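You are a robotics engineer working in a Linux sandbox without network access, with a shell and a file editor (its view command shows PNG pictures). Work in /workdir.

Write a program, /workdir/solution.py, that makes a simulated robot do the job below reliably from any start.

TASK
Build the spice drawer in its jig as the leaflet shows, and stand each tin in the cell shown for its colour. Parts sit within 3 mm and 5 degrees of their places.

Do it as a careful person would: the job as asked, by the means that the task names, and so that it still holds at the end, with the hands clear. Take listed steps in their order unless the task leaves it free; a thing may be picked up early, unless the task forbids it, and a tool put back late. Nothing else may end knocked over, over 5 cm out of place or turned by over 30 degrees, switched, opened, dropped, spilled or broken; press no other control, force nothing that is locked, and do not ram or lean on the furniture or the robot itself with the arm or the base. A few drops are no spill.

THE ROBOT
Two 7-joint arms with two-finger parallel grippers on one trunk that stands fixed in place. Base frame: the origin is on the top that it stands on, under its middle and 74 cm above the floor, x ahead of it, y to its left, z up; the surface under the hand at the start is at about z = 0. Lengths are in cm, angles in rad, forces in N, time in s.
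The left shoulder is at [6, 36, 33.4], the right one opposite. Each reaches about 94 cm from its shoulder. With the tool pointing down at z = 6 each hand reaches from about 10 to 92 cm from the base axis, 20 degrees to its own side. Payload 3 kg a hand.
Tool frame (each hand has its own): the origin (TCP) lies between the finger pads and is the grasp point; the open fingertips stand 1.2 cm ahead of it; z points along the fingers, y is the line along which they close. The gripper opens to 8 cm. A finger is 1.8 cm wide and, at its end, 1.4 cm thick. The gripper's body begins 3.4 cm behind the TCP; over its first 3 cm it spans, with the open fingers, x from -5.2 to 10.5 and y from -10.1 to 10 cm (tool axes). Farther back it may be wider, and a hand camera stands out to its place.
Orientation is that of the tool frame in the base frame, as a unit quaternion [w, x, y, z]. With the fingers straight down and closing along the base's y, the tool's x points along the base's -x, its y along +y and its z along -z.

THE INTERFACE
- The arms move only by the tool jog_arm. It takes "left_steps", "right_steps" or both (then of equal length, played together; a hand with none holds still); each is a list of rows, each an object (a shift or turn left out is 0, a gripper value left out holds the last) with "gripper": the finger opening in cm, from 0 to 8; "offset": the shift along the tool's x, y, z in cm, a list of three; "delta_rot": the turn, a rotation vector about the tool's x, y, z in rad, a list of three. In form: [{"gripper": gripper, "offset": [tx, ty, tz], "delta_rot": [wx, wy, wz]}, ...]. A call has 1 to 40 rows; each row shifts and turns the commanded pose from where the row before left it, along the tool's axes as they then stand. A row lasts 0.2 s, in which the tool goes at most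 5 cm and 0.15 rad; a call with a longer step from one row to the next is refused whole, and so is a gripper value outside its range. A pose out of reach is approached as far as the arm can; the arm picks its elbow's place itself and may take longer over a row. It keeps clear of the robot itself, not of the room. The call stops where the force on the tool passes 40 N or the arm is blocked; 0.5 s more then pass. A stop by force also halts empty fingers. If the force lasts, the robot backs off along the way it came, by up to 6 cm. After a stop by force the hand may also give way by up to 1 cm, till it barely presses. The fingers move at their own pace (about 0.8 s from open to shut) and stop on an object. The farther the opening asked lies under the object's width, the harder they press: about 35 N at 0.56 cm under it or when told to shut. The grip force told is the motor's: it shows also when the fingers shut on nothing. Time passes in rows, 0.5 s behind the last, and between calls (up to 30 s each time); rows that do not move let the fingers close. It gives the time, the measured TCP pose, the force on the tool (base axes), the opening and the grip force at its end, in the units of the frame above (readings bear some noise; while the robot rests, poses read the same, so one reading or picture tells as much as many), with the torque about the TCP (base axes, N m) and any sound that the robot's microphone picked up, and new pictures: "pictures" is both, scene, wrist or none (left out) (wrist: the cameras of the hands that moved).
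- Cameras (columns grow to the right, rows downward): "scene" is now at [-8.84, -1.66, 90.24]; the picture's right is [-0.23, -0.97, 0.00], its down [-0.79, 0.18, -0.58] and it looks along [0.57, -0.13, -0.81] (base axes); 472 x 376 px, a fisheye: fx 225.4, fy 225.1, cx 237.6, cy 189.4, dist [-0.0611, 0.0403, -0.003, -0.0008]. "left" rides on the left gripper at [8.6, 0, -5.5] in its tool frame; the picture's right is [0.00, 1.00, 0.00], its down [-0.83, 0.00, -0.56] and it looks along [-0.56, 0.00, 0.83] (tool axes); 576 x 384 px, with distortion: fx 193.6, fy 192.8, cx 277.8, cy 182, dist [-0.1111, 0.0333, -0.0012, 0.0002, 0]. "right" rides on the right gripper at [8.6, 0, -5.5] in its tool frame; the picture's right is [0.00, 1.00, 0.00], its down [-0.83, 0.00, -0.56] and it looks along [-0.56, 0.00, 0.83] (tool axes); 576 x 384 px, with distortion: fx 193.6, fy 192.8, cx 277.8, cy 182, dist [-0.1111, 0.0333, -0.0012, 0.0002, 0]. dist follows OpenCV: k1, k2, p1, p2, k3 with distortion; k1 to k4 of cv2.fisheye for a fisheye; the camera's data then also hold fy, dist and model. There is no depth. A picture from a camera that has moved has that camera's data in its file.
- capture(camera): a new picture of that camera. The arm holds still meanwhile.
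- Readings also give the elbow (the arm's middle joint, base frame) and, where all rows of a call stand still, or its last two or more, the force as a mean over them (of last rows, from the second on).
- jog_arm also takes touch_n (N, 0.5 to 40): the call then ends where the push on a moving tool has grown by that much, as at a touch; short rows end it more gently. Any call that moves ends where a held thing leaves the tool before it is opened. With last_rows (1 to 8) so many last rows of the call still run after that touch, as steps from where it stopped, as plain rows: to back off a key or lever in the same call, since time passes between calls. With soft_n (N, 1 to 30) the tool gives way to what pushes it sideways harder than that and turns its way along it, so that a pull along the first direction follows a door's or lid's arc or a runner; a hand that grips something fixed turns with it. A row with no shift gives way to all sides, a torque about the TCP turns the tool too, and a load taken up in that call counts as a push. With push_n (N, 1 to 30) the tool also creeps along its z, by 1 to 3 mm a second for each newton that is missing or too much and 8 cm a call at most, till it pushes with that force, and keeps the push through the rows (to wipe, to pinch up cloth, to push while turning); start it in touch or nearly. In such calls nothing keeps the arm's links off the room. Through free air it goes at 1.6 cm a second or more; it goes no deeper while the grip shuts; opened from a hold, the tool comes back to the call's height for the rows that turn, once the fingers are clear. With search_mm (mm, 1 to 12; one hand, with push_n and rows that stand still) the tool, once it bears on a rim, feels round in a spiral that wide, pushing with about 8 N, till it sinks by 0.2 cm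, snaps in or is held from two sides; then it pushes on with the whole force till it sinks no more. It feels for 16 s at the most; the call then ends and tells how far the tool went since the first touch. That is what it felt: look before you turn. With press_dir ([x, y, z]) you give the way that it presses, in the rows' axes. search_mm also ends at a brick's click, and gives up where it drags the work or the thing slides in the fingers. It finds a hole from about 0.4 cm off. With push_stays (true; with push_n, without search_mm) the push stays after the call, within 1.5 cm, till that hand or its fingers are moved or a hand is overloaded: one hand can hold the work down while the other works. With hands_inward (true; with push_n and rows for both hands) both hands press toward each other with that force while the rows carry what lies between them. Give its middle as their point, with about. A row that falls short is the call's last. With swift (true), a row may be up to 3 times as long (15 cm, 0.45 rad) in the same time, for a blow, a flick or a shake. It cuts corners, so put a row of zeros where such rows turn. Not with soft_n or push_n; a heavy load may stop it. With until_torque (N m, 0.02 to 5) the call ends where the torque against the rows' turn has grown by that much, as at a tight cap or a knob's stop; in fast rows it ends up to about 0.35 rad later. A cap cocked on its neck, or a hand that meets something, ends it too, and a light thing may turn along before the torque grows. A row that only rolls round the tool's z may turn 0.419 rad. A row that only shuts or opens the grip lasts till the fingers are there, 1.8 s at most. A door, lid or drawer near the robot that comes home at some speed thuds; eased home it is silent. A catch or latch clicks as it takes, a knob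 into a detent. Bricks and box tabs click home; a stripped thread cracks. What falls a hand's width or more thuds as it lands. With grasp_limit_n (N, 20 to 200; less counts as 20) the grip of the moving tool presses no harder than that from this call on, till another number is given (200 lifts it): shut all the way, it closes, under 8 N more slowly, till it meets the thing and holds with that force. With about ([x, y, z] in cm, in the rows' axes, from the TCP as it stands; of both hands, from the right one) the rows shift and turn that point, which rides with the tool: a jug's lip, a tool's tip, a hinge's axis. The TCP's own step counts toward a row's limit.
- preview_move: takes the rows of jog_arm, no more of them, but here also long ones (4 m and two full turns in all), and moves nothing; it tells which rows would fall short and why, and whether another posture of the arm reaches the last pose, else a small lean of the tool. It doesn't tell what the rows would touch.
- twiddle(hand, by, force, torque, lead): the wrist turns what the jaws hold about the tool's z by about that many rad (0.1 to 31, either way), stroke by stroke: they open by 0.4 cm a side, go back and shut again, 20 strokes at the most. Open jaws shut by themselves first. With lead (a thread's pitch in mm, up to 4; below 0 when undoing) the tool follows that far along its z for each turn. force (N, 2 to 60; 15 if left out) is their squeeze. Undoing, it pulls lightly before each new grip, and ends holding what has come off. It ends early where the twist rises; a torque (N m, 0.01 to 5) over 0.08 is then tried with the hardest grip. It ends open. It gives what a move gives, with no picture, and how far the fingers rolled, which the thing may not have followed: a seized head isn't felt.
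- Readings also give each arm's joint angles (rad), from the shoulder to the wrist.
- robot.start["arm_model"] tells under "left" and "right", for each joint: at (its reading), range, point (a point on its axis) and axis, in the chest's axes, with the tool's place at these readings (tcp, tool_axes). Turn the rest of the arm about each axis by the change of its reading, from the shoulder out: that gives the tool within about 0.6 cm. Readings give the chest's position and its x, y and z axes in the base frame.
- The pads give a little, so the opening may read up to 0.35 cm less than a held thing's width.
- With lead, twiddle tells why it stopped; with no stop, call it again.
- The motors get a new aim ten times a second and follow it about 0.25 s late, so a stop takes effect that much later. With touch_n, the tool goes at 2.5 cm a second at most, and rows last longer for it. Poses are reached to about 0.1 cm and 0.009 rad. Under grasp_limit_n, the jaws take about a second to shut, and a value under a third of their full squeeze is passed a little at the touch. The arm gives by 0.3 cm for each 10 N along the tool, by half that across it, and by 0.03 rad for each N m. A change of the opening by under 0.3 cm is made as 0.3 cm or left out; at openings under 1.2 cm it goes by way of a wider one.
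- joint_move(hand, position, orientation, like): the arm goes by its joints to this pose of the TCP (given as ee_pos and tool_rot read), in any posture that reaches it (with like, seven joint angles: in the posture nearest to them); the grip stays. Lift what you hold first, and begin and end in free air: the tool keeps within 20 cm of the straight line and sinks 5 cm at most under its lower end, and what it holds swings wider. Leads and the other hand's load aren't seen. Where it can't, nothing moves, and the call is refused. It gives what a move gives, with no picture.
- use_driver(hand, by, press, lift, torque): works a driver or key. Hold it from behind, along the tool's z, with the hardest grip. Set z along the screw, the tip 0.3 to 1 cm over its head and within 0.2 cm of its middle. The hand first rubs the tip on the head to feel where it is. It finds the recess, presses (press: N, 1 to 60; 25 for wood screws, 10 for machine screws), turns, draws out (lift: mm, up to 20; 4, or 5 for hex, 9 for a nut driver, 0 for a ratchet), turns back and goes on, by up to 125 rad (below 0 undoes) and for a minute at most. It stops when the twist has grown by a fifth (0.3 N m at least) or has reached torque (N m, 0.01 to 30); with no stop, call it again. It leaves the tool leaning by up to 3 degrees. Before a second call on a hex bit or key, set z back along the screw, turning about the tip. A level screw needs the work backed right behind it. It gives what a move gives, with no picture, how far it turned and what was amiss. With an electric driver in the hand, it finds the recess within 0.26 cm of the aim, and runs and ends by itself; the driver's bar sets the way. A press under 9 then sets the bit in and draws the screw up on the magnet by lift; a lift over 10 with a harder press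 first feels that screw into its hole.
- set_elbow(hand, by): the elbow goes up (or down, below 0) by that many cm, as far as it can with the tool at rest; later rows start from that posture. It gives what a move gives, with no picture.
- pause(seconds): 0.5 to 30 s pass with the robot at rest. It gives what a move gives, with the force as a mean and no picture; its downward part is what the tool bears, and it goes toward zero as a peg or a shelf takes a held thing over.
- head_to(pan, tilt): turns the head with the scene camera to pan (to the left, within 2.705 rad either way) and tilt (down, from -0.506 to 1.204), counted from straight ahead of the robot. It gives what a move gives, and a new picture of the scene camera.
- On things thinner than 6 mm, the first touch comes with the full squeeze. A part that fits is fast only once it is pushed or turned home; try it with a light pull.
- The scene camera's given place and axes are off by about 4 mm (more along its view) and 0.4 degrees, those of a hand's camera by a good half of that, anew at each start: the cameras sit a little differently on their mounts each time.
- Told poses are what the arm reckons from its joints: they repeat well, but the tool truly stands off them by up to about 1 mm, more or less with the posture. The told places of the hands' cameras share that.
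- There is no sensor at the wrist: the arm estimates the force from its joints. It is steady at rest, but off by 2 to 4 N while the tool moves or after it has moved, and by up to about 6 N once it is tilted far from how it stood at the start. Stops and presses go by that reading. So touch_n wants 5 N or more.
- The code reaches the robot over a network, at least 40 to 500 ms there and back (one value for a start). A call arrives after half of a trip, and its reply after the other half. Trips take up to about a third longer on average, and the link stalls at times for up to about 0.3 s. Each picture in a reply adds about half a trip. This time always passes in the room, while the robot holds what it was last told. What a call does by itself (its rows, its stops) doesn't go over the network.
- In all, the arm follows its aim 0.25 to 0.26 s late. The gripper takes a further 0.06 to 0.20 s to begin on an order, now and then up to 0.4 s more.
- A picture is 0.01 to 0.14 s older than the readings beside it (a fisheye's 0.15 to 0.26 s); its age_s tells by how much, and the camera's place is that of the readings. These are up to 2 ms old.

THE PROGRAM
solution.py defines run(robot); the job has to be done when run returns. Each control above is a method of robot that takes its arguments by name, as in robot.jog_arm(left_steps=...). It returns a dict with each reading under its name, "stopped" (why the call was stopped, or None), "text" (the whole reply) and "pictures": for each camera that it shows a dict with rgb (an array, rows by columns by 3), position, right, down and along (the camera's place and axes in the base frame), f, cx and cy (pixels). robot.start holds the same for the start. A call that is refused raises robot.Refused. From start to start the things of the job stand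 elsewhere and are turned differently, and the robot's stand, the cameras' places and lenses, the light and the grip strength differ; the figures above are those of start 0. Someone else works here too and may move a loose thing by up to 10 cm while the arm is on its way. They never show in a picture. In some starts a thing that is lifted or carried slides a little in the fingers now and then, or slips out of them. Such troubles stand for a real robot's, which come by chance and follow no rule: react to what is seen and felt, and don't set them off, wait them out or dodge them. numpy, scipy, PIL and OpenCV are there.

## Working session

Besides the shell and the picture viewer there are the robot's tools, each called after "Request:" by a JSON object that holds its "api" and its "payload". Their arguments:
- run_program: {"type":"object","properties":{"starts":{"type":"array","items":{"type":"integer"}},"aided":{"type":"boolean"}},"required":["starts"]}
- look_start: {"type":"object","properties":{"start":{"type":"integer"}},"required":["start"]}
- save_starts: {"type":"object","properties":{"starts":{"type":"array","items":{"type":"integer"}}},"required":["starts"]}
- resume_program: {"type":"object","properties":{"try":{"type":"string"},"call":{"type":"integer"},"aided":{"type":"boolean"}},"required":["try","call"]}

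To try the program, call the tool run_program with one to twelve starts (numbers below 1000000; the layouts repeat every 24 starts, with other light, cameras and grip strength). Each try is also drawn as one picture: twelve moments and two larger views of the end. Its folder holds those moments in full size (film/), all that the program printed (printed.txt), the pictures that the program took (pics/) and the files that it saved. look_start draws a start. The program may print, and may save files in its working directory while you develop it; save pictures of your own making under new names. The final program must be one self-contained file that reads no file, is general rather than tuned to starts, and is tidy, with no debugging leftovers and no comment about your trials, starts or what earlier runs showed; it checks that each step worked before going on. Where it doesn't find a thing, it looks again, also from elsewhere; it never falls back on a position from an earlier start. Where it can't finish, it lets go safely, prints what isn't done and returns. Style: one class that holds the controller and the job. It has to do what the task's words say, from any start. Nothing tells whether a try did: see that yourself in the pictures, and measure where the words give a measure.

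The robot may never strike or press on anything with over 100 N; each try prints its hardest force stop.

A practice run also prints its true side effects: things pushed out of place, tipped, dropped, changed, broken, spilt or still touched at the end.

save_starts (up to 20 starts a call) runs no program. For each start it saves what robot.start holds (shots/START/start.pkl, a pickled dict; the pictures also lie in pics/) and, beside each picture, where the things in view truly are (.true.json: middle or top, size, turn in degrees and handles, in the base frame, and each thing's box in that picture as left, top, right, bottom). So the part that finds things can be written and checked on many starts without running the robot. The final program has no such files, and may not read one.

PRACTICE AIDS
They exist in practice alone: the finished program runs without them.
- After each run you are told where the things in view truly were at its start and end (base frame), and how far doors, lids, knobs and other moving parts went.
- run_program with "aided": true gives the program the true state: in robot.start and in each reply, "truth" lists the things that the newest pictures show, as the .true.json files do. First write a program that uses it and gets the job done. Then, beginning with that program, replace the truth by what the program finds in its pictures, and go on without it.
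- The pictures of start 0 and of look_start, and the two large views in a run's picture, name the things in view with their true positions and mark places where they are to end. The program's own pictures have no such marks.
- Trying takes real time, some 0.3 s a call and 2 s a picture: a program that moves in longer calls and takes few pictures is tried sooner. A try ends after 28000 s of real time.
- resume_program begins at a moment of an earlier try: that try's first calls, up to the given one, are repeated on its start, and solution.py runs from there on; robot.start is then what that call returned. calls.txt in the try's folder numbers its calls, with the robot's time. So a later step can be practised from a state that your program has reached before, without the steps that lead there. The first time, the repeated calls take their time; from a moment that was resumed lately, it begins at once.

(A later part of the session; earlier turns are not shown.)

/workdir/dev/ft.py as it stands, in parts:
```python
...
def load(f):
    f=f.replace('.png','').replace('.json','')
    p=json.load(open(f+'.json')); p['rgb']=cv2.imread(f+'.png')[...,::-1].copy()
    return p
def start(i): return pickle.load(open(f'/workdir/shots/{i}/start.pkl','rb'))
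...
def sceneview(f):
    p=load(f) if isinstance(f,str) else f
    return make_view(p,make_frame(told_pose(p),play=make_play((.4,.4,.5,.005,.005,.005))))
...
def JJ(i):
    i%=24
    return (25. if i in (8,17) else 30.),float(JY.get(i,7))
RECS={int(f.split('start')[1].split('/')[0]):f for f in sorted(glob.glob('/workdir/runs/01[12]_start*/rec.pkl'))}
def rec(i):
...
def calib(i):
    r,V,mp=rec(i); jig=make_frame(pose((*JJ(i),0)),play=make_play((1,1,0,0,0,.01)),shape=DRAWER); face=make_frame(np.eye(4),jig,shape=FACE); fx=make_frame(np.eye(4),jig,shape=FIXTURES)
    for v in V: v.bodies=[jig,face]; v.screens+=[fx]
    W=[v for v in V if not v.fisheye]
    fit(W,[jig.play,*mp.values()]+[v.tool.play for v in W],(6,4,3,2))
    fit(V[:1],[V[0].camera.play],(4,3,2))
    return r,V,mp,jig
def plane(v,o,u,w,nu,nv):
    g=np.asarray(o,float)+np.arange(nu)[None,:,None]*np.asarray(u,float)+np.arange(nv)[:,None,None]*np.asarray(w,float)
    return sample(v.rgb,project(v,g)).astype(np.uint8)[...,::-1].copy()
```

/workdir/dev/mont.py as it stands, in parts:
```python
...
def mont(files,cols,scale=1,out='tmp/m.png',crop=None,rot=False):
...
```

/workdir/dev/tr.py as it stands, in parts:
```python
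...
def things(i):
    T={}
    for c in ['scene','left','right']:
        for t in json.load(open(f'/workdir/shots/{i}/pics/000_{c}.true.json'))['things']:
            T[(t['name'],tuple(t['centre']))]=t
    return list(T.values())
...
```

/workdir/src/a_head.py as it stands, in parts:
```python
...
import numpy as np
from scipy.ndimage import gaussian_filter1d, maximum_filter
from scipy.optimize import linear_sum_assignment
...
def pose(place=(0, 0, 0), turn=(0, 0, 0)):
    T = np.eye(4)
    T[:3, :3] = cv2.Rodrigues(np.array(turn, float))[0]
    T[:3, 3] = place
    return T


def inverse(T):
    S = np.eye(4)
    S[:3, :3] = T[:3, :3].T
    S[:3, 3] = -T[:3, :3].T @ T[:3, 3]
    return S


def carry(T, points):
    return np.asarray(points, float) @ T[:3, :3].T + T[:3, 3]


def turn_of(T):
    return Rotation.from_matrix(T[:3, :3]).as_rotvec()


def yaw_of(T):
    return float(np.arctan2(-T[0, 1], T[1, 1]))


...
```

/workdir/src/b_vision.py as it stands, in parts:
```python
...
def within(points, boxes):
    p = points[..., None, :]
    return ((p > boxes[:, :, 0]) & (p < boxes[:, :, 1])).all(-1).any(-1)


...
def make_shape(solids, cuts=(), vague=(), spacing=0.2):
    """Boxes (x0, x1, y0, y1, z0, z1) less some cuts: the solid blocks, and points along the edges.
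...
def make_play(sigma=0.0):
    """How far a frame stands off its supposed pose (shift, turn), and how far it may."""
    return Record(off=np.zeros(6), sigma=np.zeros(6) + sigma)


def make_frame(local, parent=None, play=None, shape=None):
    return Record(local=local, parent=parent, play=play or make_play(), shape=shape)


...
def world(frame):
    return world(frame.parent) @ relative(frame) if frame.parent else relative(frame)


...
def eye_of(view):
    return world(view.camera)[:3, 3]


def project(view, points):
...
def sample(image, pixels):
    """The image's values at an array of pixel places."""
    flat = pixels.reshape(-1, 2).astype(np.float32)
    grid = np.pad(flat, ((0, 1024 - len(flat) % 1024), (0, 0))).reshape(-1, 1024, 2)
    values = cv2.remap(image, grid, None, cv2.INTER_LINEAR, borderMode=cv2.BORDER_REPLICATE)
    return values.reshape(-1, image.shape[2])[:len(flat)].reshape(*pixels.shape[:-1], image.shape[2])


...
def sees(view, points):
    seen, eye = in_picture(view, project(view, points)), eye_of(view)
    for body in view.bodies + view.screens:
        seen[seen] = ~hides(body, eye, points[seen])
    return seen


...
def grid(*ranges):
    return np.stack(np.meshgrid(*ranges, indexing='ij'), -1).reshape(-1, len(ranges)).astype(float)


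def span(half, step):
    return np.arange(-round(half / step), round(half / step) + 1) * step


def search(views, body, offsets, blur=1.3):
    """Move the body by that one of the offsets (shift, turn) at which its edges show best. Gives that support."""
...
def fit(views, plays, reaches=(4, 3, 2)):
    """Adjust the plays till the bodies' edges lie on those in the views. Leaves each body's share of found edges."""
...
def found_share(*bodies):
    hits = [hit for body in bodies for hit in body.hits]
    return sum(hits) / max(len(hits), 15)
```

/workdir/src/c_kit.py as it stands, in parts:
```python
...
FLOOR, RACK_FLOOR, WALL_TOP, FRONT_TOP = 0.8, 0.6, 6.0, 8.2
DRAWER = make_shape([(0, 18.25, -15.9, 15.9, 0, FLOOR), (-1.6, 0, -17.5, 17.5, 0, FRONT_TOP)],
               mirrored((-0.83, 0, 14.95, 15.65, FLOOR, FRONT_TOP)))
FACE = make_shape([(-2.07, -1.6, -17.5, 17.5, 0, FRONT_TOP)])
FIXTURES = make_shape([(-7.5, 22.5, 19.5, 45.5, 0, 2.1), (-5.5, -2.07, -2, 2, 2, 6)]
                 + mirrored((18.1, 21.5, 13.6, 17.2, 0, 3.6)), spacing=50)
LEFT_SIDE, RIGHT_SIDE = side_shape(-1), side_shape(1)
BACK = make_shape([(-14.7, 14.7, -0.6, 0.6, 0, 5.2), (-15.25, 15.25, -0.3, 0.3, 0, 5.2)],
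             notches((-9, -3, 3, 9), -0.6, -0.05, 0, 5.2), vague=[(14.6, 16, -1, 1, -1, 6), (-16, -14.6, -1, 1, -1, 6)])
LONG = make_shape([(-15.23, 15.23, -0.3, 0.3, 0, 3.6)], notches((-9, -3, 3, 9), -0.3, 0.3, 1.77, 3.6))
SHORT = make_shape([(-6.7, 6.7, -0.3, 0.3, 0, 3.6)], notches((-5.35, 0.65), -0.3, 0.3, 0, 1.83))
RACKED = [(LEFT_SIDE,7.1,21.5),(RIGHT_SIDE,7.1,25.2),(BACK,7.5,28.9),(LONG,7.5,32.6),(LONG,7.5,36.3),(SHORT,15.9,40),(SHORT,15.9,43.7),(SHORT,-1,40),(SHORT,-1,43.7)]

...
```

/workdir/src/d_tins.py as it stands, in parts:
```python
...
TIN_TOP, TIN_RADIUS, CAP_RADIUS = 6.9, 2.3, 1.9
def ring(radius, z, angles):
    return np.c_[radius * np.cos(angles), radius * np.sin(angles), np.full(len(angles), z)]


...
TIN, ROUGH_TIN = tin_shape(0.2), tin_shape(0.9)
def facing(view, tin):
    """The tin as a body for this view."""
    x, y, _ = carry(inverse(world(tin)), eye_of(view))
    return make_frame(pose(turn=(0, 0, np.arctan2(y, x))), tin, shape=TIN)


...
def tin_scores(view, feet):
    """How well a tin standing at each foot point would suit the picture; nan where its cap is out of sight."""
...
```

```bash
cd /workdir && cat dev/lib.py dev/e9.py dev/f3.py dev/f5.py dev/f6.py dev/tr.py dev/mont.py; ls runs; python -c "
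import pickle
d=pickle.load(open('shots/0/start.pkl','rb'))
print(d.keys()); print(d['arm_model'])"
```

```text
import numpy as np, cv2, pickle, json
from scipy.spatial.transform import Rotation as Rot

def qmat(q):
    return Rot.from_quat([q[1],q[2],q[3],q[0]]).as_matrix()
DOWN=np.diag([-1.,1.,-1.])
def down(yaw=0.,pitch=0.,roll=0.):
    # yaw about base z (deg); pitch>0 tips the fingers towards +x of the yawed frame
    return Rot.from_euler('z',yaw,degrees=True).as_matrix()@Rot.from_euler('y',-pitch,degrees=True).as_matrix()@Rot.from_euler('x',roll,degrees=True).as_matrix()@DOWN
class Cam:
    def __init__(s,p):
        s.rgb=p.get('rgb'); s.pos=np.array(p['position'],float)
        s.R=np.array([p['right'],p['down'],p['along']],float)
        s.K=np.array([[p['f'],0,p['cx']],[0,p.get('fy',p['f']),p['cy']],[0,0,1.]])
        s.d=np.array(p['dist'],float); s.fish=p.get('model')=='fisheye'
    def proj(s,P):
        P=np.asarray(P,float); sh=P.shape[:-1]
        c=(P.reshape(-1,3)-s.pos)@s.R.T
        if s.fish:
            r=np.hypot(c[:,0],c[:,1])+1e-12; th=np.arctan2(r,c[:,2]); t2=th*th
            td=th*(1+t2*(s.d[0]+t2*(s.d[1]+t2*(s.d[2]+t2*s.d[3]))))
            x=c[:,0]/r*td; y=c[:,1]/r*td
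        else:
            z=np.maximum(c[:,2],1e-3); a=c[:,0]/z; b=c[:,1]/z; r2=a*a+b*b
            k1,k2,p1,p2,k3=s.d; f=1+r2*(k1+r2*(k2+r2*k3))
            x=a*f+2*p1*a*b+p2*(r2+2*a*a); y=b*f+p1*(r2+2*b*b)+2*p2*a*b
        return np.stack([s.K[0,0]*x+s.K[0,2],s.K[1,1]*y+s.K[1,2]],-1).reshape(sh+(2,))
    def ray(s,uv):
        uv=np.asarray(uv,float).reshape(-1,1,2)
        if s.fish: n=cv2.fisheye.undistortPoints(uv,s.K,s.d)
        else: n=cv2.undistortPointsIter(uv,s.K,s.d,None,None,(3,50,1e-9))
        n=n.reshape(-1,2); d=np.c_[n,np.ones(len(n))]@s.R
        return d/np.linalg.norm(d,axis=1,keepdims=True)
    def hit(s,uv,z=0,ax=2):
        d=s.ray(uv); t=(z-s.pos[ax])/d[:,ax]
        return s.pos+d*t[:,None]
    def ortho(s,o,u,v,nu,nv):
        g=np.asarray(o,float)+np.arange(nu)[None,:,None]*np.asarray(u,float)+np.arange(nv)[:,None,None]*np.asarray(v,float)
        m=s.proj(g).astype(np.float32)
        return cv2.remap(s.rgb,m[...,0],m[...,1],cv2.INTER_CUBIC)
class Arm:
    def __init__(s,robot):
        s.r=robot; s.last=robot.start; s.n=0
    def pose(s,h):
        return np.array(s.last[h+'_ee_pos'],float),qmat(s.last[h+'_tool_rot'])
    def rows(s,p0,R0,p1,R1,step=4.,turn=0.14,grip=None):
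        rv=Rot.from_matrix(R0.T@R1).as_rotvec()
        n=max(1,int(np.ceil(max(np.linalg.norm(p1-p0)/step,np.linalg.norm(rv)/turn))))
        out=[];R=R0;dR=Rot.from_rotvec(rv/n).as_matrix()
        for i in range(n):
            row={'offset':(R.T@(p1-p0)/n).tolist(),'delta_rot':(rv/n).tolist()}
            if grip is not None: row['gripper']=grip
            out.append(row); R=R@dR
        return out
    def go(s,h,p,R=None,step=4.,grip=None,**kw):
        p0,R0=s.pose(h); p=np.array(p,float)
        if R is None: R=R0
        rows=s.rows(p0,R0,p,R,step,grip=grip)
        while rows:
            s.last=s.r.jog_arm(**{h+'_steps':rows[:40]},**kw); rows=rows[40:]
            if s.last['stopped']: print('STOPPED',s.last['stopped']); break
        p1,R1=s.pose(h)
        print(h,'go',np.round(p,2),'err',np.round(p1-p,2),np.round(Rot.from_matrix(R1@R.T).as_rotvec(),4),'t',s.last['time_s'],'F',s.last[h+'_wrist_force'],'w',s.last[h+'_width'])
        return s.last
    def snap(s,h):
        r=s.r.capture(camera=h)
        return r
import io,contextlib
def run(robot):
    A=Mv(robot); D=np.radians
    p=robot.start['pictures']['scene']; v=make_view(p,make_frame(told_pose(p)))
    jig=make_frame(pose((30,5,0)),play=make_play((2,2,0,0,0,.1)),shape=DRAWER); face=make_frame(np.eye(4),jig,shape=FACE)
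    v.bodies=[jig]; v.screens=[face]
    search([v],jig,grid(span(16,.6),span(36,.6),[0],[0],[0],[0])); v.bodies=[jig,face]; fit([v],[jig.play],(3,2))
    Jx,Jy=world(jig)[:2,3]
    rec={'start':robot.start,'J':(Jx,Jy),'pics':[]}
    def go(h,p,R=None,tag=None,**kw):
        with contextlib.redirect_stdout(io.StringIO()):
            r=A.go(h,p,R,step=4.8,pictures='wrist' if tag else 'none',**kw)
        e=np.linalg.norm(A.pose(h)[0]-p)
        if e>.4 or r['stopped']: print('SHORT',h,tag,p,e,r['text'][-300:])
        if tag: rec['pics'].append((tag,h,r['pictures'][h],r[h+'_width'],r['left_joint angles'],r['right_joint angles']))
    for h,s in (('right',-1),('left',1)):
        p=A.pose(h)[0]; go(h,[p[0],p[1],max(p[2],33)],down()); go(h,[45,s*42,35],down()); go(h,[30,s*62,35],down(s*30))
    r=robot.capture(camera='scene'); rec['pics'].append(('scene','scene',r['pictures']['scene'],0,A.last['left_joint angles'],A.last['right_joint angles']))
    h='right'
    go(h,[36,-48,30],down(0,-25),'s',grip=0); go(h,[58,-42,32],down(0,-25),'s'); go(h,[56,-12,32],down(0,-25),'s'); go(h,[33,-15,30],down(0,-25),'s')
    go(h,[45,-42,35],down()); go(h,[30,-62,35],down(-30))
    h='left'
    go(h,[45,42,35],down()); go(h,[33,10,30],down(0,-25),'s',grip=0)
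    go(h,[Jx+14,Jy,22],down(0,-10),'j',grip=8)
    go(h,[Jx+19,Jy-12,15],down(0,15),'l')
    go(h,[Jx+10,Jy-14,14],down(),'j')
    go(h,[Jx+9,Jy-2,14],down(50),'j')
    go(h,[Jx+9,Jy+6,14],down(-90),'j')
    go(h,[Jx+13,Jy+28,16],down(-90,-10),'r')
    go(h,[Jx+14,Jy+30,16],down(0,-10),'r')
    pickle.dump(rec,open('rec.pkl','wb'))
    print('J',Jx,Jy)
from ft import *
import time
ims=[]
for i in range(24):
    t=time.time()
    d=start(i); p=d['pictures']['scene']; v=View(p,Frame(View.told_pose(p)))
    jig=Frame(pose((30,5,0)),play=Play((2,2,0,0,0,.1)),shape=DRAWER); face=Frame(np.eye(4),jig,shape=FACE)
    v.bodies=[jig]; v.screens=[face]
    P,A,L=v.edges(gap=1,pitch=4)[0]
    S=v.slopes(1.3)
    best=[]
    G=np.stack(np.meshgrid(np.arange(15,48,.6),np.arange(-30,45,.6),[0],indexing='ij'),-1).reshape(-1,3)
    for yaw in np.arange(-.2,.21,.05):
        R=pose(turn=(0,0,yaw))[:3,:3]
        sc=v.support(P@R.T+G[:,None],A@R.T,S).mean(1)
        k=sc.argmax(); best.append((sc[k],G[k],yaw,sc))
    b=max(best,key=lambda b:b[0]); far=np.linalg.norm(G-b[1],axis=1)>4
    jig.local=pose(b[1],(0,0,b[2])); v.bodies=[jig,face]
    q=fit([v],[jig.play],(3,2))
    print(i,len(P),'%.2f %.2f'%(b[0],max(c[3][far].max() for c in best)),jig.world()[:2,3]-JJ(i),'%.3f'%yaw_of(jig.world()),'%.2f'%q[DRAWER],'%.1fs'%(time.time()-t))
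from ft import *
from tr import things
OUT={}
for i in sorted(RECS):
    r,V,mp,jig=calib(i); t=time.time()
    xs,ys=np.arange(-6,76,.4),np.arange(-66,30,.4); F=grid(xs,ys,[0])
    S=np.array([tin_scores(v,F) for v in V[:6]]).reshape(6,len(xs),len(ys))
    ok=~np.isnan(S); S=np.array([maximum_filter(np.nan_to_num(s),3) for s in S])
    C=cv2.GaussianBlur(((S*ok).sum(0)+0.15)/(ok.sum(0)+1),(0,0),.7).ravel()
    T=[t_ for t_ in things(i) if 'tin' in t_['name']]
    s=''; OUT[i]=[]
    for _ in range(13):
        k=C.argmax(); p=F[k,:2]; n=[t_['name'][:3] for t_ in T if np.linalg.norm(p-t_['centre'][:2])<1]
        s+=' %s(%.0f,%.0f)%.0f'%(n[0] if n else '',*p,100*C[k]); OUT[i].append(p)
        C[np.linalg.norm(F[:,:2]-p,axis=1)<4.4]=0
    print(i,s)
pickle.dump(OUT,open('/workdir/tmp/peaks.pkl','wb'))
from ft import *
W,H=21.2,30.6
LEAF=make_shape([(0,0.2,-W,W,0,H)],spacing=.5)
ims=[];AV=[]
for i in (8,4,0,7,15,20):
    r,V,mp,jig=calib(i)
    foot=make_frame(world(jig)@pose((25,0,0)),play=make_play((1,1,0,0,0,.05))); page=make_frame(pose(turn=(0,.52,0)),foot,make_play((0,0,.5,0,.03,0)),LEAF)
    for v in V: v.screens+=v.bodies; v.bodies=[page]
    page.local=world(page); page.parent=None
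    o=grid(span(6,.5),span(6,.5),span(.15,.025)); L=page.local; base=foot.local
    offs=[]
    for x,y,a in o:
        T=inverse(L)@base@pose((x,y,0),(0,0,a))@pose(turn=(0,.52,0)); offs.append(np.r_[T[:3,3],turn_of(T)])
    s=search(V[:6],page,np.array(offs),2)
    foot.local=page.local@pose(turn=(0,-.52,0)); page.local=pose(turn=(0,.52,0)); page.parent=foot
    fit(V[:8],[foot.play,page.play],(8,6,4,3,2))
    print(i,'%.2f'%s,(inverse(world(jig))@world(foot))[:2,3],'%.3f'%yaw_of(world(foot)),page.play.off,found_share(page))
    AV+=V[1:8]
    if i in(8,4):
        ims+=[overlay(V[0],1),overlay(V[3],1),overlay(V[7],1)]
        T=world(page); ims.append(plane(V[7],carry(T,(0,0,10)),-T[:3,1]/26,-T[:3,2]/26,576,384))
edge_table(AV,LEAF,reach=6)
mont(ims,2,1,'tmp/a.png')
import json,pickle,sys
def things(i):
    T={}
    for c in ['scene','left','right']:
        for t in json.load(open(f'/workdir/shots/{i}/pics/000_{c}.true.json'))['things']:
            T[(t['name'],tuple(t['centre']))]=t
    return list(T.values())
if __name__=='__main__':
  for i in range(24):
    d=pickle.load(open(f'/workdir/shots/{i}/start.pkl','rb'))
    print('== ',i,d['left_ee_pos'],d['right_ee_pos'],d['chest position'],d['pictures']['scene']['position'])
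    T=things(i)
    print('   ',' | '.join(f"{t['name'][:8]} {t['centre'][0]},{t['centre'][1]},{t['centre'][2]} y{t['yaw']:.0f} t{t['tilt']}" for t in T if 'tin' not in t['name']))
    print('   ',' | '.join(f"{t['name'][:-4]} {t['centre'][0]},{t['centre'][1]}" for t in T if 'tin' in t['name']))
    print('   ',set((t['name'] if 'tin' not in t['name'] else 'tin',tuple(t['size'])) for t in T), set(k for t in T for k in t))
import sys,cv2,numpy as np
def mont(files,cols,scale=1,out='tmp/m.png',crop=None,rot=False):
    ims=[]
    for f in files:
        im=cv2.imread(f) if isinstance(f,str) else f
        if crop: im=im[crop[1]:crop[3],crop[0]:crop[2]]
        if rot: im=im[::-1,::-1]
        im=cv2.resize(im,None,fx=scale,fy=scale,interpolation=cv2.INTER_CUBIC if scale>1 else cv2.INTER_AREA)
        ims.append(im)
    h=max(i.shape[0] for i in ims);w=max(i.shape[1] for i in ims)
    rows=(len(ims)+cols-1)//cols
    M=np.zeros((rows*h,cols*w,3),np.uint8)
    for k,i in enumerate(ims):
        M[(k//cols)*h:(k//cols)*h+i.shape[0],(k%cols)*w:(k%cols)*w+i.shape[1]]=i
    cv2.imwrite('/workdir/'+out,M)
003_start0
004_start6
005_start0
006_start6
007_start6
008_start6
009_start6
010_start6
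011_start4
012_start0
012_start1
012_start14
012_start15
012_start17
012_start18
012_start20
012_start5
012_start7
012_start8
012_start9
dict_keys(['stopped', 'text', 'time_s', 'left_ee_pos', 'left_tool_rot', 'left_wrist_force', 'left_torque', 'left_width', 'left_grasp_force', 'left_joint angles', 'left_elbow', 'right_ee_pos', 'right_tool_rot', 'right_wrist_force', 'right_torque', 'right_width', 'right_grasp_force', 'right_joint angles', 'right_elbow', 'chest position', 'chest axes', 'head pan, tilt', 'pictures', 'arm_model'])
{'left': {'at': [-0.35064, -0.514, -0.01239, 2.49687, -0.00698, 1.15995, -0.35709], 'range': [[-2.86234, 2.86234], [-1.72788, 1.72788], [-2.86234, 2.86234], [0.10472, 3.03687], [-2.86234, 2.86234], [-0.57596, 3.12414], [-3.64774, 2.07694]], 'point': [[6.0, 36.0, 0.0], [6.0, 36.0, 0.0], [-8.59, 30.66, 27.52], [-1.88, 33.23, 31.58], [34.14, 46.79, 23.76], [34.14, 46.79, 23.76], [42.36, 49.88, 13.04]], 'axis': [[0.0, 0.0, -1.0], [-0.3435, 0.9392, 0.0], [0.4618, 0.1689, -0.8708], [-0.3536, 0.9354, -0.0061], [-0.8579, -0.3217, 0.4005], [-0.351, 0.9364, 0.0003], [0.0013, 0.0002, 1.0]], 'slides': [False, False, False, False, False, False, False], 'tcp': [42.35, 49.88, 3.04], 'tool_axes': [[-1.0, -0.0016, 0.0013], [-0.0016, 1.0, -0.0002], [-0.0013, -0.0002, -1.0]]}, 'right': {'at': [0.63006, 0.05096, 0.08535, 2.02423, -0.00489, 1.06622, 0.7175], 'range': [[-2.86234, 2.86234], [-1.72788, 1.72788], [-2.86234, 2.86234], [0.10472, 3.03687], [-2.86234, 2.86234], [-0.57596, 3.12414], [-3.64774, 2.07694]], 'point': [[6.0, -36.0, 0.0], [6.0, -36.0, 0.0], [7.3, -35.05, 31.56], [13.52, -29.65, 31.14], [41.88, -4.95, 19.81], [41.88, -4.95, 19.81], [48.51, 0.84, 9.12]], 'axis': [[0.0, 0.0, 1.0], [-0.5892, 0.808, 0.0], [0.0411, 0.03, 0.9987], [-0.6558, 0.7549, 0.0043],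 [0.6596, 0.5758, -0.4832], [-0.6576, 0.7533, 0.0], [0.0003, 0.0003, -1.0]], 'slides': [False, False, False, False, False, False, False], 'tcp': [48.51, 0.85, -0.88], 'tool_axes': [[-1.0, -0.0001, -0.0003], [-0.0001, 1.0, 0.0003], [0.0003, 0.0003, -1.0]]}}
```

View /workdir/start0/pics/000_scene.png

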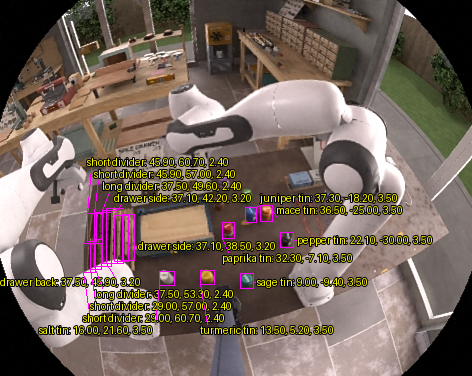

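```bash
cd /workdir && cat > src/e_leaflet.py <<'EOF'


# ---------------------------------------------------------------- the leaflet
# It leans back behind the jig. Its last panel shows the drawer from above, a coloured disc in each cell.

PAGE = make_shape([(0, 0.2, -21.1, 21.1, 0.35, 30.9)], spacing=0.5)
PAGE_LEAN = 0.52
CELLS = [(x, y) for x in (14.3, 8.3) for y in (12, 6, 0, -6, -12)]
EOF
cat > dev/g1.py <<'EOF'
from ft import *
from tr import things
rows=[]
for i in (0,5,9,15,18,20):
    r,V,mp,jig=calib(i)
    T=sorted([t for t in things(i) if 'tin' in t['name']],key=lambda t:t['name'])
    tins=[make_frame(pose((*t['centre'][:2],0)),shape=TIN) for t in T]
    row=[]
    for t in tins:
        best=None
        for v in V[1:6]:
            e=eye_of(v); f=world(t)[:3,3]; a=np.arctan2(*(e-f)[1::-1]); 
            P=np.array([ring(2.33 if z<5 else 1.93,z,a+np.linspace(-1.3,1.3,60)) for z in np.linspace(6.9,0,90)])+f
            v.bodies=[]; sc=v.screens; v.screens=sc+[u for u in tins if u is not t]
            ok=sees(v,P.reshape(-1,3)).mean(); v.screens=sc
            d=np.linalg.norm((e-f)[:2]); q=ok*d/(d*d+e[2]**2)
            if best is None or q>best[0]: best=(q,sample(v.rgb,project(v,P)))
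        row.append(np.pad(best[1],((2,2),(2,2),(0,0))))
    rows.append(np.hstack(row))
    if i==0: print([t['name'] for t in T])
cv2.imwrite('/workdir/tmp/a.png',cv2.resize(np.vstack(rows).astype(np.uint8)[...,::-1],None,fx=1.4,fy=1.4))
EOF
cd dev && python g1.py
```

```text
['juniper tin', 'mace tin', 'paprika tin', 'pepper tin', 'sage tin', 'salt tin', 'turmeric tin']
```

View /workdir/tmp/a.png

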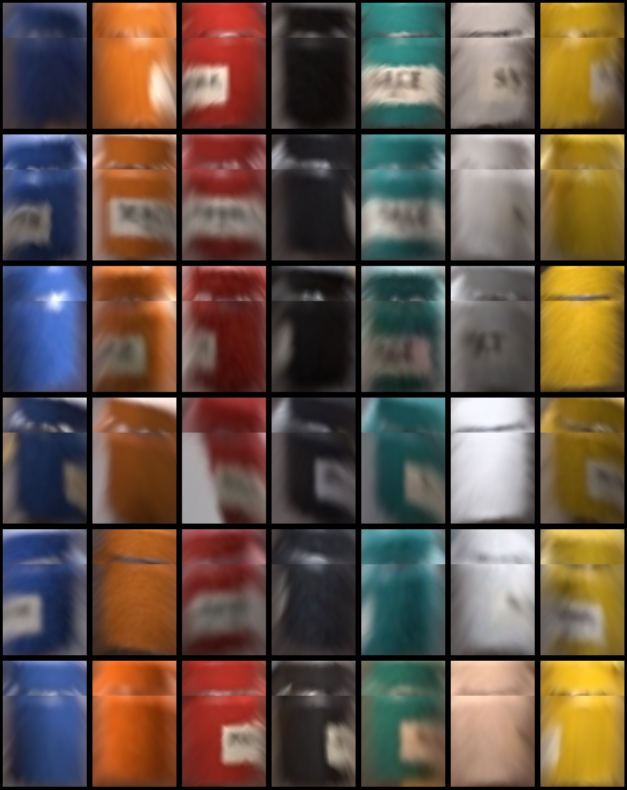

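```bash
cd /workdir && ls runs/012_start0 runs/012_start0/pics | head -40; cat runs/012_start0/printed.txt | tail -30; head -5 runs/012_start0/calls.txt; python -c "
import json;print(json.load(open('shots/0/pics/000_scene.true.json'))['things'][0])"; cd dev; python -c "
from tr import things
for i in range(24): print(i,len([t for t in things(i) if 'tin' in t['name']]),end='; ')
print(set(t['name'] for i in range(24) for t in things(i)))"
```

```text
runs/012_start0:
calls.txt
film
film.png
pics
printed.txt
rec.pkl
solution.py

runs/012_start0/pics:
000_left.json
000_left.png
000_right.json
000_right.png
000_scene.json
000_scene.png
008_scene.json
008_scene.png
009_right.json
009_right.png
010_right.json
010_right.png
011_right.json
011_right.png
013_right.json
013_right.png
018_left.json
018_left.png
020_left.json
020_left.png
021_left.json
021_left.png
022_left.json
022_left.png
024_left.json
024_left.png
025_left.json
025_left.png
027_left.json
027_left.png
J 30.34882093131549 17.16760975997425
1 1.0 s jog_arm
2 4.2 s jog_arm
3 6.1 s jog_arm
4 6.9 s jog_arm
5 7.9 s jog_arm
{'name': 'drawer side', 'centre': [37.1, 38.5, 3.2], 'size': [20.8, 1.2, 5.2], 'yaw': 0.0, 'tilt': 0, 'foot_top_z': [0.6, 5.8], 'box': [122, 214, 134, 260]}
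0 7; 1 7; 2 7; 3 7; 4 7; 5 7; 6 7; 7 7; 8 7; 9 7; 10 7; 11 7; 12 7; 13 7; 14 7; 15 7; 16 7; 17 7; 18 7; 19 7; 20 7; 21 7; 22 7; 23 7; {'mace tin', 'turmeric tin', 'pepper tin', 'long divider', 'juniper tin', 'salt tin', 'short divider', 'drawer side', 'cloves tin', 'drawer back', 'sage tin', 'paprika tin'}
```

```bash
cd /workdir && cat >> src/d_tins.py <<'EOF'


def tin_map(views, xs, ys):
    """A grid of foot points, and how well a tin at each would suit all these views."""
    feet = grid(xs, ys, [0])
    scores = np.array([tin_scores(view, feet) for view in views]).reshape(len(views), len(xs), len(ys))
    seen = ~np.isnan(scores)
    scores = maximum_filter(np.nan_to_num(scores), (1, 3, 3))
    return feet, cv2.GaussianBlur(((scores * seen).sum(0) + 0.15) / (seen.sum(0) + 1), (0, 0), 0.7).ravel()


def peaks(feet, scores, count):
    """The best few foot points, no two closer than tins can stand, with their scores."""
    scores, found = scores.copy(), []
    for _ in range(count):
        found.append((feet[scores.argmax()], scores.max()))
        scores[np.linalg.norm(feet - found[-1][0], axis=1) < 4.4] = -1
    return found


def tin_colour(view, tin):
    """The median colour of the unlabelled bands of a tin's side, or None where too little of them shows."""
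    angles = span(0.8, 0.1)
    points = carry(world(facing(view, tin)), np.concatenate(
        [ring(TIN_RADIUS + 0.05, z, angles) for z in (0.6, 3.9, 4.2)] + [ring(CAP_RADIUS + 0.05, 6.1, angles)]))
    points = points[sees(view, points)]
    return np.median(sample(view.rgb, project(view, points)), 0) if len(points) > 25 else None
EOF
cat > dev/g2.py <<'EOF'
from ft import *
from tr import things
OUT={}
for i in sorted(RECS):
    r,V,mp,jig=calib(i); t0=time.time()
    foot=make_frame(world(jig)@pose((25,0,0)),play=make_play((1,1,0,0,0,.05))); page=make_frame(pose(turn=(0,.52,0)),foot,make_play((0,0,.3,0,.02,0)),PAGE)
    for v in V: v.screens+=v.bodies; v.bodies=[page]
    o=grid(span(6,.5),span(6,.5),span(.15,.025)); L=world(page); base=foot.local
    offs=[]
    for x,y,a in o:
        T=inverse(L)@base@pose((x,y,0),(0,0,a))@pose(turn=(0,.52,0)); offs.append(np.r_[T[:3,3],turn_of(T)])
    s=search(V[:6],page,np.array(offs),2)
    foot.local=world(page)@pose(turn=(0,-.52,0)); page.local=pose(turn=(0,.52,0))
    fit(V[:8],[foot.play,page.play],(8,6,4,3,2))
    for v in V: v.screens+=v.bodies; v.bodies=[]
    F,C=tin_map(V[:6],np.arange(-6,76,.4),np.arange(-66,30,.4))
    bad=within(carry(inverse(world(foot)),F),np.array([[(-2,20),(-23,23),(-1,1)]]))|within(carry(inverse(world(jig)),F),np.array([[(-5,23),(-19,48),(-1,1)]]))|(np.hypot(F[:,0],F[:,1])<8)|((np.abs(np.abs(F[:,1])-36)<11)&(F[:,0]<14))
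    C[bad]=0
    P=peaks(F,C,12)
    tins=[make_frame(pose(p),play=make_play((.5,.5,0,0,0,0)),shape=TIN) for p,s in P]
    W=V[1:6]
    for v in W: v.bodies=[facing(v,t) for t in tins]
    fit(W,[t.play for t in tins]+[mp['right']]+[v.tool.play for v in W],(4,3,2))
    T=[t for t in things(i) if 'tin' in t['name']]
    out=[];s=''
    for k,t in enumerate(tins):
        p=world(t)[:2,3]; n=[u for u in T if np.linalg.norm(p-u['centre'][:2])<1]
        cols={h:[c for v in V[:6] if v.hand==h for c in [tin_colour(v,t)] if c is not None] for h in ('right','left','scene')}
        out.append((n[0]['name'] if n else '',p,P[k][1],found_share(*[v.bodies[k] for v in W]),cols))
        s+=' %s:%.0f/%.0f'%(n[0]['name'][:3] if n else '',100*P[k][1],100*out[-1][3])+('(%.2f)'%np.linalg.norm(p-n[0]['centre'][:2]) if n else '')
    print(i,s,'%.0fs'%(time.time()-t0))
    Tp=world(page); OUT[i]=(out,{k:plane(V[k],carry(Tp,(0,-3,10)),-Tp[:3,1]/20,-Tp[:3,2]/20,280,180) for k in (3,7)})
pickle.dump(OUT,open('/workdir/tmp/g2.pkl','wb'))
EOF
cd dev && python g2.py && python - <<'EOF'
from ft import *
O=pickle.load(open('/workdir/tmp/g2.pkl','rb'))
mont([O[i][1][7] for i in O],4,1,'tmp/a.png')
EOF
```

```text
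0  sal:58/83(0.26) jun:56/95(0.31) mac:54/94(0.23) pap:53/94(0.23) tur:53/92(0.24) :53/95 sag:50/96(0.16) :47/92 :41/90 pep:40/84(0.27) :30/50 :24/36 7s
1  sal:62/98(0.15) tur:58/100(0.16) jun:55/96(0.13) sag:55/96(0.17) mac:55/88(0.12) :51/90 :46/88 :39/78 pep:34/94(0.10) pap:33/85(0.20) :21/0 :21/0 7s
4  sal:55/93(0.14) tur:52/90(0.26) sag:52/86(0.18) mac:50/90(0.23) jun:50/91(0.16) pap:50/89(0.15) :49/94 :47/90 :36/78 pep:36/80(0.35) :21/40 :21/0 7s
5  sal:60/96(0.21) sag:56/96(0.21) jun:54/94(0.16) :52/88 :52/92 pap:51/94(0.11) mac:49/95(0.17) tur:42/96(0.21) :40/85 pep:31/84(0.11) :26/0 :23/0 7s
7  sal:55/89(0.20) tur:55/89(0.25) jun:51/89(0.33) mac:50/88(0.23) sag:47/84(0.17) :46/81 :46/82 pap:37/91(0.24) pep:32/78(0.15) :30/80 :24/0 :22/56 7s
8  sal:54/94(0.35) sag:53/93(0.33) tur:52/90(0.35) :51/85 jun:51/89(0.37) :47/90 pap:46/94(0.34) :43/89 pep:42/84(0.36) mac:32/88(0.47) :24/0 :22/43 7s
9  sal:54/89(0.18) tur:51/100(0.24) mac:50/97(0.24) sag:50/91(0.22) :49/96 :48/88 jun:46/84(0.17) pep:35/90(0.15) pap:34/96(0.23) :33/88 :22/46 :22/42 7s
14  sal:60/96(0.25) mac:57/98(0.29) jun:53/98(0.34) pap:51/98(0.29) :50/89 :47/82 sag:45/93(0.30) pep:39/89(0.25) tur:39/91(0.26) :38/90 :24/66 :23/30 7s
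15  tur:55/100(0.28) jun:52/90(0.29) sal:51/100(0.21) mac:50/100(0.31) :49/92 :43/88 :40/84 pap:35/87(0.58) sag:34/78(0.31) pep:33/88(0.30) :24/0 :23/41 7s
17  sal:60/91(0.34) tur:57/97(0.38) mac:56/94(0.30) :54/98 jun:46/91(0.37) pap:46/33(0.24) :45/90 clo:41/79(0.31) pep:38/85(0.43) :34/76 :21/0 :21/0 7s
18  sal:58/96(0.09) tur:57/90(0.13) pap:51/91(0.08) mac:51/97(0.10) jun:51/98(0.15) :49/93 sag:49/95(0.16) :43/86 :34/74 pep:29/78(0.24) :21/0 :21/0 7s
20  sal:60/99(0.21) tur:58/99(0.23) mac:57/93(0.27) sag:56/94(0.29) jun:54/96(0.27) :53/93 pap:52/98(0.23) :50/91 :43/87 pep:35/81(0.24) :27/0 :21/0 7s
```

View /workdir/tmp/a.png

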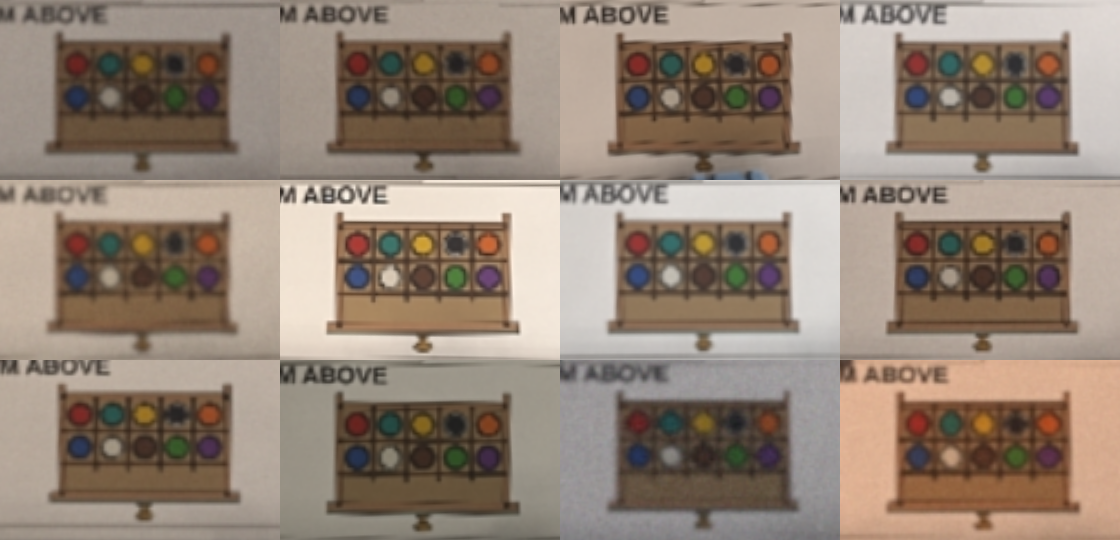

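```bash
cd /workdir && cat > src/e_leaflet.py <<'EOF'


# ---------------------------------------------------------------- the leaflet
# It leans back behind the jig. Its last panel shows the drawer from above, a coloured disc in each cell.

PAGE = make_shape([(0, 0.2, -21.1, 21.1, 0.35, 30.9)], spacing=0.5)
PAGE_LEAN = 0.52
PANEL = np.array([0, -10.1, 5.2])
CELLS = [(x, y) for x in (14.3, 8.3) for y in (12, 6, 0, -6, -12)]


def disc_colours(view, page):
    """The colour that the panel shows in each cell, or None where the drawing isn't made out."""
    patch = grid([0], span(6.5, 0.05), span(4.2, 0.05)).reshape(261, 169, 3) + PANEL
    grey = sample(view.rgb, project(view, carry(world(page), patch))).mean(-1)
    drawn = cv2.morphologyEx(np.uint8(grey < 0.8 * np.percentile(grey, 75)), cv2.MORPH_CLOSE, np.ones((9, 9)))
    drawn = cv2.morphologyEx(binary_fill_holes(drawn).astype(np.uint8), cv2.MORPH_OPEN, np.ones((45, 45)))
    if not 40 < drawn.sum() * 0.05 ** 2 < 62:
        return None
    discs = patch[drawn > 0].mean(0) + [(0, 0.273 * y, 0.28 * (x - 8.4)) for x, y in CELLS]
    spots = discs[:, None] + grid([0], span(0.2, 0.1), span(0.2, 0.1))
    return np.median(sample(view.rgb, project(view, carry(world(page), spots))), 1)


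def tints(colours):
    """From the colours of some things in some views (nan if unseen): their tints, free of each view's cast."""
    logs = np.log(np.array(colours, float) + 12)
    casts = np.zeros((len(logs), 1, 3))
    for _ in range(10):
        own = np.nanmean(logs - casts, 0)
        casts = np.nanmean(logs - own, 1, keepdims=True)
    own -= own.mean(0)
    light = own.mean(1, keepdims=True)
    return np.c_[(own - light) / np.std(own - light), 0.5 * light / np.std(light)]
EOF
sed -i 's/from scipy.ndimage import gaussian_filter1d/from scipy.ndimage import binary_fill_holes, gaussian_filter1d/' src/a_head.py
cat > dev/g3.py <<'EOF'
from ft import *
O=pickle.load(open('/workdir/tmp/g2.pkl','rb'))
N=['pap','sag','tur','pep','mac','jun','sal','clo','gre','pur']
ims=[]
for i in sorted(RECS):
    r,V,mp,jig=calib(i); t0=time.time()
    foot=make_frame(world(jig)@pose((25,0,0)),play=make_play((1,1,0,0,0,.05))); page=make_frame(pose(turn=(0,.52,0)),foot,make_play((0,0,.3,0,.02,0)),PAGE)
    for v in V: v.screens+=v.bodies; v.bodies=[page]
    o=grid(span(6,.5),span(6,.5),span(.15,.025)); L=world(page); base=foot.local
    offs=[]
    for x,y,a in o:
        T=inverse(L)@base@pose((x,y,0),(0,0,a))@pose(turn=(0,.52,0)); offs.append(np.r_[T[:3,3],turn_of(T)])
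    s=search(V[:6],page,np.array(offs),2)
    foot.local=world(page)@pose(turn=(0,-.52,0)); page.local=pose(turn=(0,.52,0))
    fit(V[:8],[foot.play,page.play],(8,6,4,3,2))
    D=disc_colours(V[7],page)
    if D is None: print(i,'none'); continue
    tins=[make_frame(pose((*o[1],0)),shape=TIN) for o in O[i][0][:10]]
    for v in V: v.screens+=v.bodies; v.bodies=[facing(v,t) for t in tins]
    cols=[[c if c is not None else [np.nan]*3 for t in tins for c in [tin_colour(v,t)]] for v in V[:6]]
    pickle.dump((D,cols),open(f'/workdir/tmp/col{i}.pkl','wb'))
    for sl in (slice(0,6),slice(1,6)):
        A,B=tints([D]),tints(cols[sl])
        C=((A[:,None]-B[None])**2).sum(-1); a,b=linear_sum_assignment(C)
        m=min((C[p,b[q]]+C[q,b[p]]-C[p,b[p]]-C[q,b[q]],N[p],N[q]) for p in range(10) for q in range(p))
        print(i,[N[k] for k in range(10) if O[i][0][b[k]][0][:3] not in ('',N[k])],'cost %.2f max %.2f'%(C[a,b].sum(),C[a,b].max()),'margin %.2f'%m[0],m[1:],(~np.isnan(np.array(cols[sl])[...,0])).sum(0))
    ims.append(np.vstack([D,np.nanmedian(cols[1:],0)[b]]).reshape(2,10,3)[...,::-1].astype(np.uint8).repeat(20,0).repeat(24,1))
mont([np.pad(x,((3,3),(3,3),(0,0))) for x in ims],3,1,'tmp/a.png')
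EOF
cd dev && python g3.py
```

```text
0 [] cost 0.83 max 0.19 margin 2.28 ('mac', 'tur') [3 6 6 6 3 5 4 5 6 5]
0 [] cost 0.93 max 0.24 margin 2.35 ('mac', 'tur') [2 5 5 5 2 4 3 4 5 4]
1 [] cost 1.49 max 0.83 margin 2.51 ('mac', 'pap') [6 6 6 4 5 6 5 6 4 4]
1 [] cost 0.79 max 0.14 margin 2.60 ('mac', 'tur') [5 5 5 3 4 5 4 5 3 3]
4 [] cost 2.09 max 0.50 margin 1.37 ('clo', 'pep') [6 3 4 6 5 6 6 3 4 6]
4 [] cost 2.83 max 0.70 margin 1.41 ('clo', 'pep') [5 2 3 5 4 5 5 2 3 5]
5 [] cost 0.77 max 0.26 margin 1.74 ('mac', 'tur') [6 6 6 6 6 6 6 4 4 4]
5 [] cost 0.51 max 0.18 margin 2.01 ('mac', 'tur') [5 5 5 5 5 5 5 3 3 3]
7 [] cost 1.31 max 0.28 margin 2.19 ('mac', 'tur') [6 6 6 6 3 6 5 3 6 4]
7 [] cost 1.47 max 0.41 margin 2.12 ('mac', 'tur') [5 5 5 5 2 5 4 2 5 3]
8 [] cost 1.17 max 0.76 margin 2.48 ('mac', 'tur') [4 6 5 6 6 4 6 6 6 4]
8 [] cost 1.22 max 0.77 margin 2.52 ('clo', 'pep') [3 5 4 5 5 3 5 5 5 3]
9 [] cost 1.36 max 0.69 margin 2.35 ('clo', 'pep') [4 4 5 6 6 6 5 6 4 4]
9 [] cost 0.70 max 0.14 margin 2.32 ('clo', 'pep') [3 3 4 5 5 5 4 5 3 3]
14 [] cost 0.85 max 0.17 margin 1.88 ('mac', 'tur') [6 6 6 5 4 6 6 5 4 6]
14 [] cost 0.77 max 0.24 margin 2.23 ('mac', 'tur') [5 5 5 4 3 5 5 4 3 5]
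15 [] cost 1.04 max 0.33 margin 2.54 ('mac', 'tur') [4 6 4 5 6 6 5 3 4 6]
15 [] cost 0.93 max 0.25 margin 2.58 ('clo', 'pep') [3 5 3 4 5 5 4 2 3 5]
17 [] cost 1.64 max 0.64 margin 2.43 ('jun', 'sag') [6 4 6 6 6 2 6 3 5 4]
17 [] cost 1.13 max 0.42 margin 2.34 ('jun', 'sag') [5 3 5 5 5 1 5 2 4 3]
18 [] cost 0.40 max 0.09 margin 2.38 ('clo', 'pep') [6 6 6 4 6 5 6 4 3 6]
18 [] cost 0.39 max 0.11 margin 2.37 ('mac', 'tur') [5 5 5 3 5 4 5 3 2 5]
20 [] cost 0.60 max 0.10 margin 2.08 ('mac', 'tur') [4 6 6 6 6 6 4 5 6 6]
20 [] cost 0.65 max 0.14 margin 2.11 ('mac', 'tur') [3 5 5 5 5 5 3 4 5 5]
```

View /workdir/tmp/a.png

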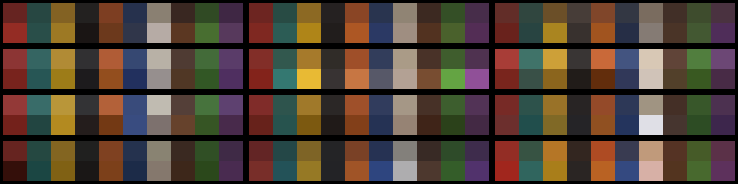

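```bash
cd /workdir && python - <<'EOF'
s=open('src/e_leaflet.py').read()
a=s.index('def disc_colours'); b=s.index('def tints')
s=s[:a]+'''def disc_colours(view, page):
    """The colour that the panel shows in each cell, sampled where the grid of discs is most colourful."""
    discs = PANEL + [(0, 0.273 * y, 0.28 * (x - 8.4)) for x, y in CELLS]
    spots = grid([0], span(0.9, 0.06), span(1.1, 0.06))[:, None, None] + discs[:, None] + ring(0.3, 0, range(6))[:, ::-1]
    colours = sample(view.rgb, project(view, carry(world(page), spots))).mean(2)
    logs = np.log(colours + 12)
    return colours[(logs - logs.mean(2, keepdims=True)).var(1).sum(1).argmax()]


'''+s[b:]
open('src/e_leaflet.py','w').write(s)
s=open('src/a_head.py').read().replace('binary_fill_holes, ',''); open('src/a_head.py','w').write(s)

s=open('src/c_kit.py').read()
a=s.index('RACKED = '); b=s.index('\n',a)
s=s[:a]+'''

def planned(name, shape, racked, place, grip=0.0, entries=(WALL_TOP,), yaw=0.0):
    """A board: where it stands in the rack and in the drawer, where to grip it, at which heights it meets slots."""
    return Record(name=name, shape=shape, racked=pose((*racked, RACK_FLOOR)), grip=grip, entries=entries,
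                  seated=pose((*place, FLOOR), (0, 0, yaw)), size=np.ptp(shape.points, axis=0))


BOARDS = [planned('left side', LEFT_SIDE, (7.1, 21.5), (9.6, 15.3), -1.0, (FRONT_TOP,)),
          planned('right side', RIGHT_SIDE, (7.1, 25.2), (9.6, -15.3), -1.0, (FRONT_TOP,)),
          planned('back', BACK, (7.5, 28.9), (17.6, 0), yaw=-np.pi / 2),
          planned('rear long divider', LONG, (7.5, 32.6), (11.3, 0), yaw=-np.pi / 2),
          planned('front long divider', LONG, (7.5, 36.3), (5.3, 0), yaw=-np.pi / 2)] + [
    planned('short divider %d' % (k + 1), SHORT, racked, (10.65, 6 * k - 9), 2.0, (WALL_TOP, 2.6))
    for k, racked in enumerate([(15.9, 40), (15.9, 43.7), (-1, 40), (-1, 43.7)])]


def joined(*placed):
    """One shape out of several (pose, shape) that aren't turned."""
    lines = [shape.lines + 1000 * k for k, (_, shape) in enumerate(placed)]
    return Record(points=np.concatenate([carry(T, shape.points) for T, shape in placed]), lines=np.concatenate(lines),
                  blocks=np.concatenate([shape.blocks + T[:3, 3:] for T, shape in placed]),
                  **{key: np.concatenate([getattr(shape, key) for _, shape in placed]) for key in ('axes', 'crisp')})


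KIT = joined((pose(), DRAWER), (pose(), FACE), *[(board.racked, board.shape) for board in BOARDS])'''+s[b:]
open('src/c_kit.py','w').write(s)
EOF
cat > dev/g4.py <<'EOF'
from ft import *
def one(v,i):
    t=time.time()
    jig=make_frame(pose((30,5,0)),play=make_play((2,2,0,0,0,.1)),shape=KIT); v.bodies=[jig]; v.screens=[make_frame(pose(),jig,shape=FIXTURES)]
    s=search([v],jig,grid(span(14,.7),span(35,.7),[0],[0],[0],span(.15,.05)))
    s2=search([v],jig,grid(span(1.5,.25),span(1.5,.25),[0],[0],[0],span(.04,.01)),1.0)
    print(i,'%.2f %.2f'%(s,s2),world(jig)[:2,3]-JJ(i),'%.3f'%yaw_of(world(jig)),'%.1fs'%(time.time()-t))
for i in sorted(RECS): one(rec(i)[1][0],i)
for i in range(0,24,2): one(sceneview(start(i)['pictures']['scene']),i)
EOF
cd dev && (python g3.py | awk 'NR%2==0' &  python g4.py > /workdir/tmp/g4.txt; wait; cat /workdir/tmp/g4.txt)
```

```text
0 [] cost 0.97 max 0.21 margin 2.41 ('mac', 'tur') [2 5 5 5 2 4 3 4 5 4]
1 [] cost 1.01 max 0.16 margin 2.62 ('mac', 'tur') [5 5 5 3 4 5 4 5 3 3]
4 [] cost 1.24 max 0.20 margin 2.18 ('clo', 'pep') [5 2 3 5 4 5 5 2 3 5]
5 [] cost 0.63 max 0.18 margin 2.03 ('mac', 'tur') [5 5 5 5 5 5 5 3 3 3]
7 [] cost 1.67 max 0.47 margin 2.21 ('mac', 'tur') [5 5 5 5 2 5 4 2 5 3]
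8 [] cost 1.25 max 0.76 margin 2.22 ('clo', 'pep') [3 5 4 5 5 3 5 5 5 3]
9 [] cost 0.82 max 0.15 margin 2.13 ('clo', 'pep') [3 3 4 5 5 5 4 5 3 3]
14 [] cost 0.87 max 0.23 margin 2.27 ('mac', 'tur') [5 5 5 4 3 5 5 4 3 5]
15 [] cost 0.90 max 0.22 margin 2.15 ('clo', 'pep') [3 5 3 4 5 5 4 2 3 5]
17 [] cost 1.37 max 0.45 margin 2.35 ('jun', 'sag') [5 3 5 5 5 1 5 2 4 3]
18 [] cost 0.51 max 0.11 margin 2.04 ('clo', 'pep') [5 5 5 3 5 4 5 3 2 5]
20 [] cost 0.65 max 0.15 margin 2.10 ('mac', 'tur') [3 5 5 5 5 5 3 4 5 5]
0 0.22 0.10 [0.5 2.6] 0.030 4.2s
1 0.21 0.25 [0.95 0.55] 0.010 4.2s
4 0.18 0.18 [0.  2.9] -0.010 3.8s
5 0.21 0.23 [0.7 0.2] 0.010 3.7s
7 0.16 0.11 [-0.25  1.65] -0.020 3.7s
8 0.17 0.16 [-1.074  0.276] 0.010 3.4s
9 0.20 0.22 [0.  0.2] -0.000 3.6s
14 0.23 0.26 [0.25 0.55] -0.000 3.2s
15 0.22 0.26 [-0.7   0.05] -0.000 3.2s
17 0.26 0.27 [-0.101 -0.425] -0.040 3.2s
18 0.20 0.22 [0.324 0.549] -0.020 3.0s
20 0.21 0.23 [ 0.25 -0.15] 0.010 3.1s
0 0.19 0.09 [0.25 4.1 ] -0.000 3.1s
2 0.21 0.23 [-0.45 -1.05] -0.000 3.3s
4 0.17 0.17 [-0.499 -3.375] -0.010 3.2s
6 0.25 0.27 [ 1.1 -0.2] -0.000 3.5s
8 0.16 0.17 [-1.3 -3.4] -0.010 3.8s
10 0.19 0.20 [ 0.487 -0.175] -0.010 3.6s
12 0.20 0.24 [0.   0.35] -0.010 4.2s
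14 0.24 0.23 [0.25 4.5 ] -0.000 3.9s
16 0.25 0.27 [-0.7 -0.4] -0.010 3.8s
18 0.20 0.22 [0.275 0.587] -0.020 3.1s
20 0.21 0.25 [-0.05 -0.15] -0.000 3.1s
22 0.24 0.20 [0.7 4.3] -0.000 3.3s
```

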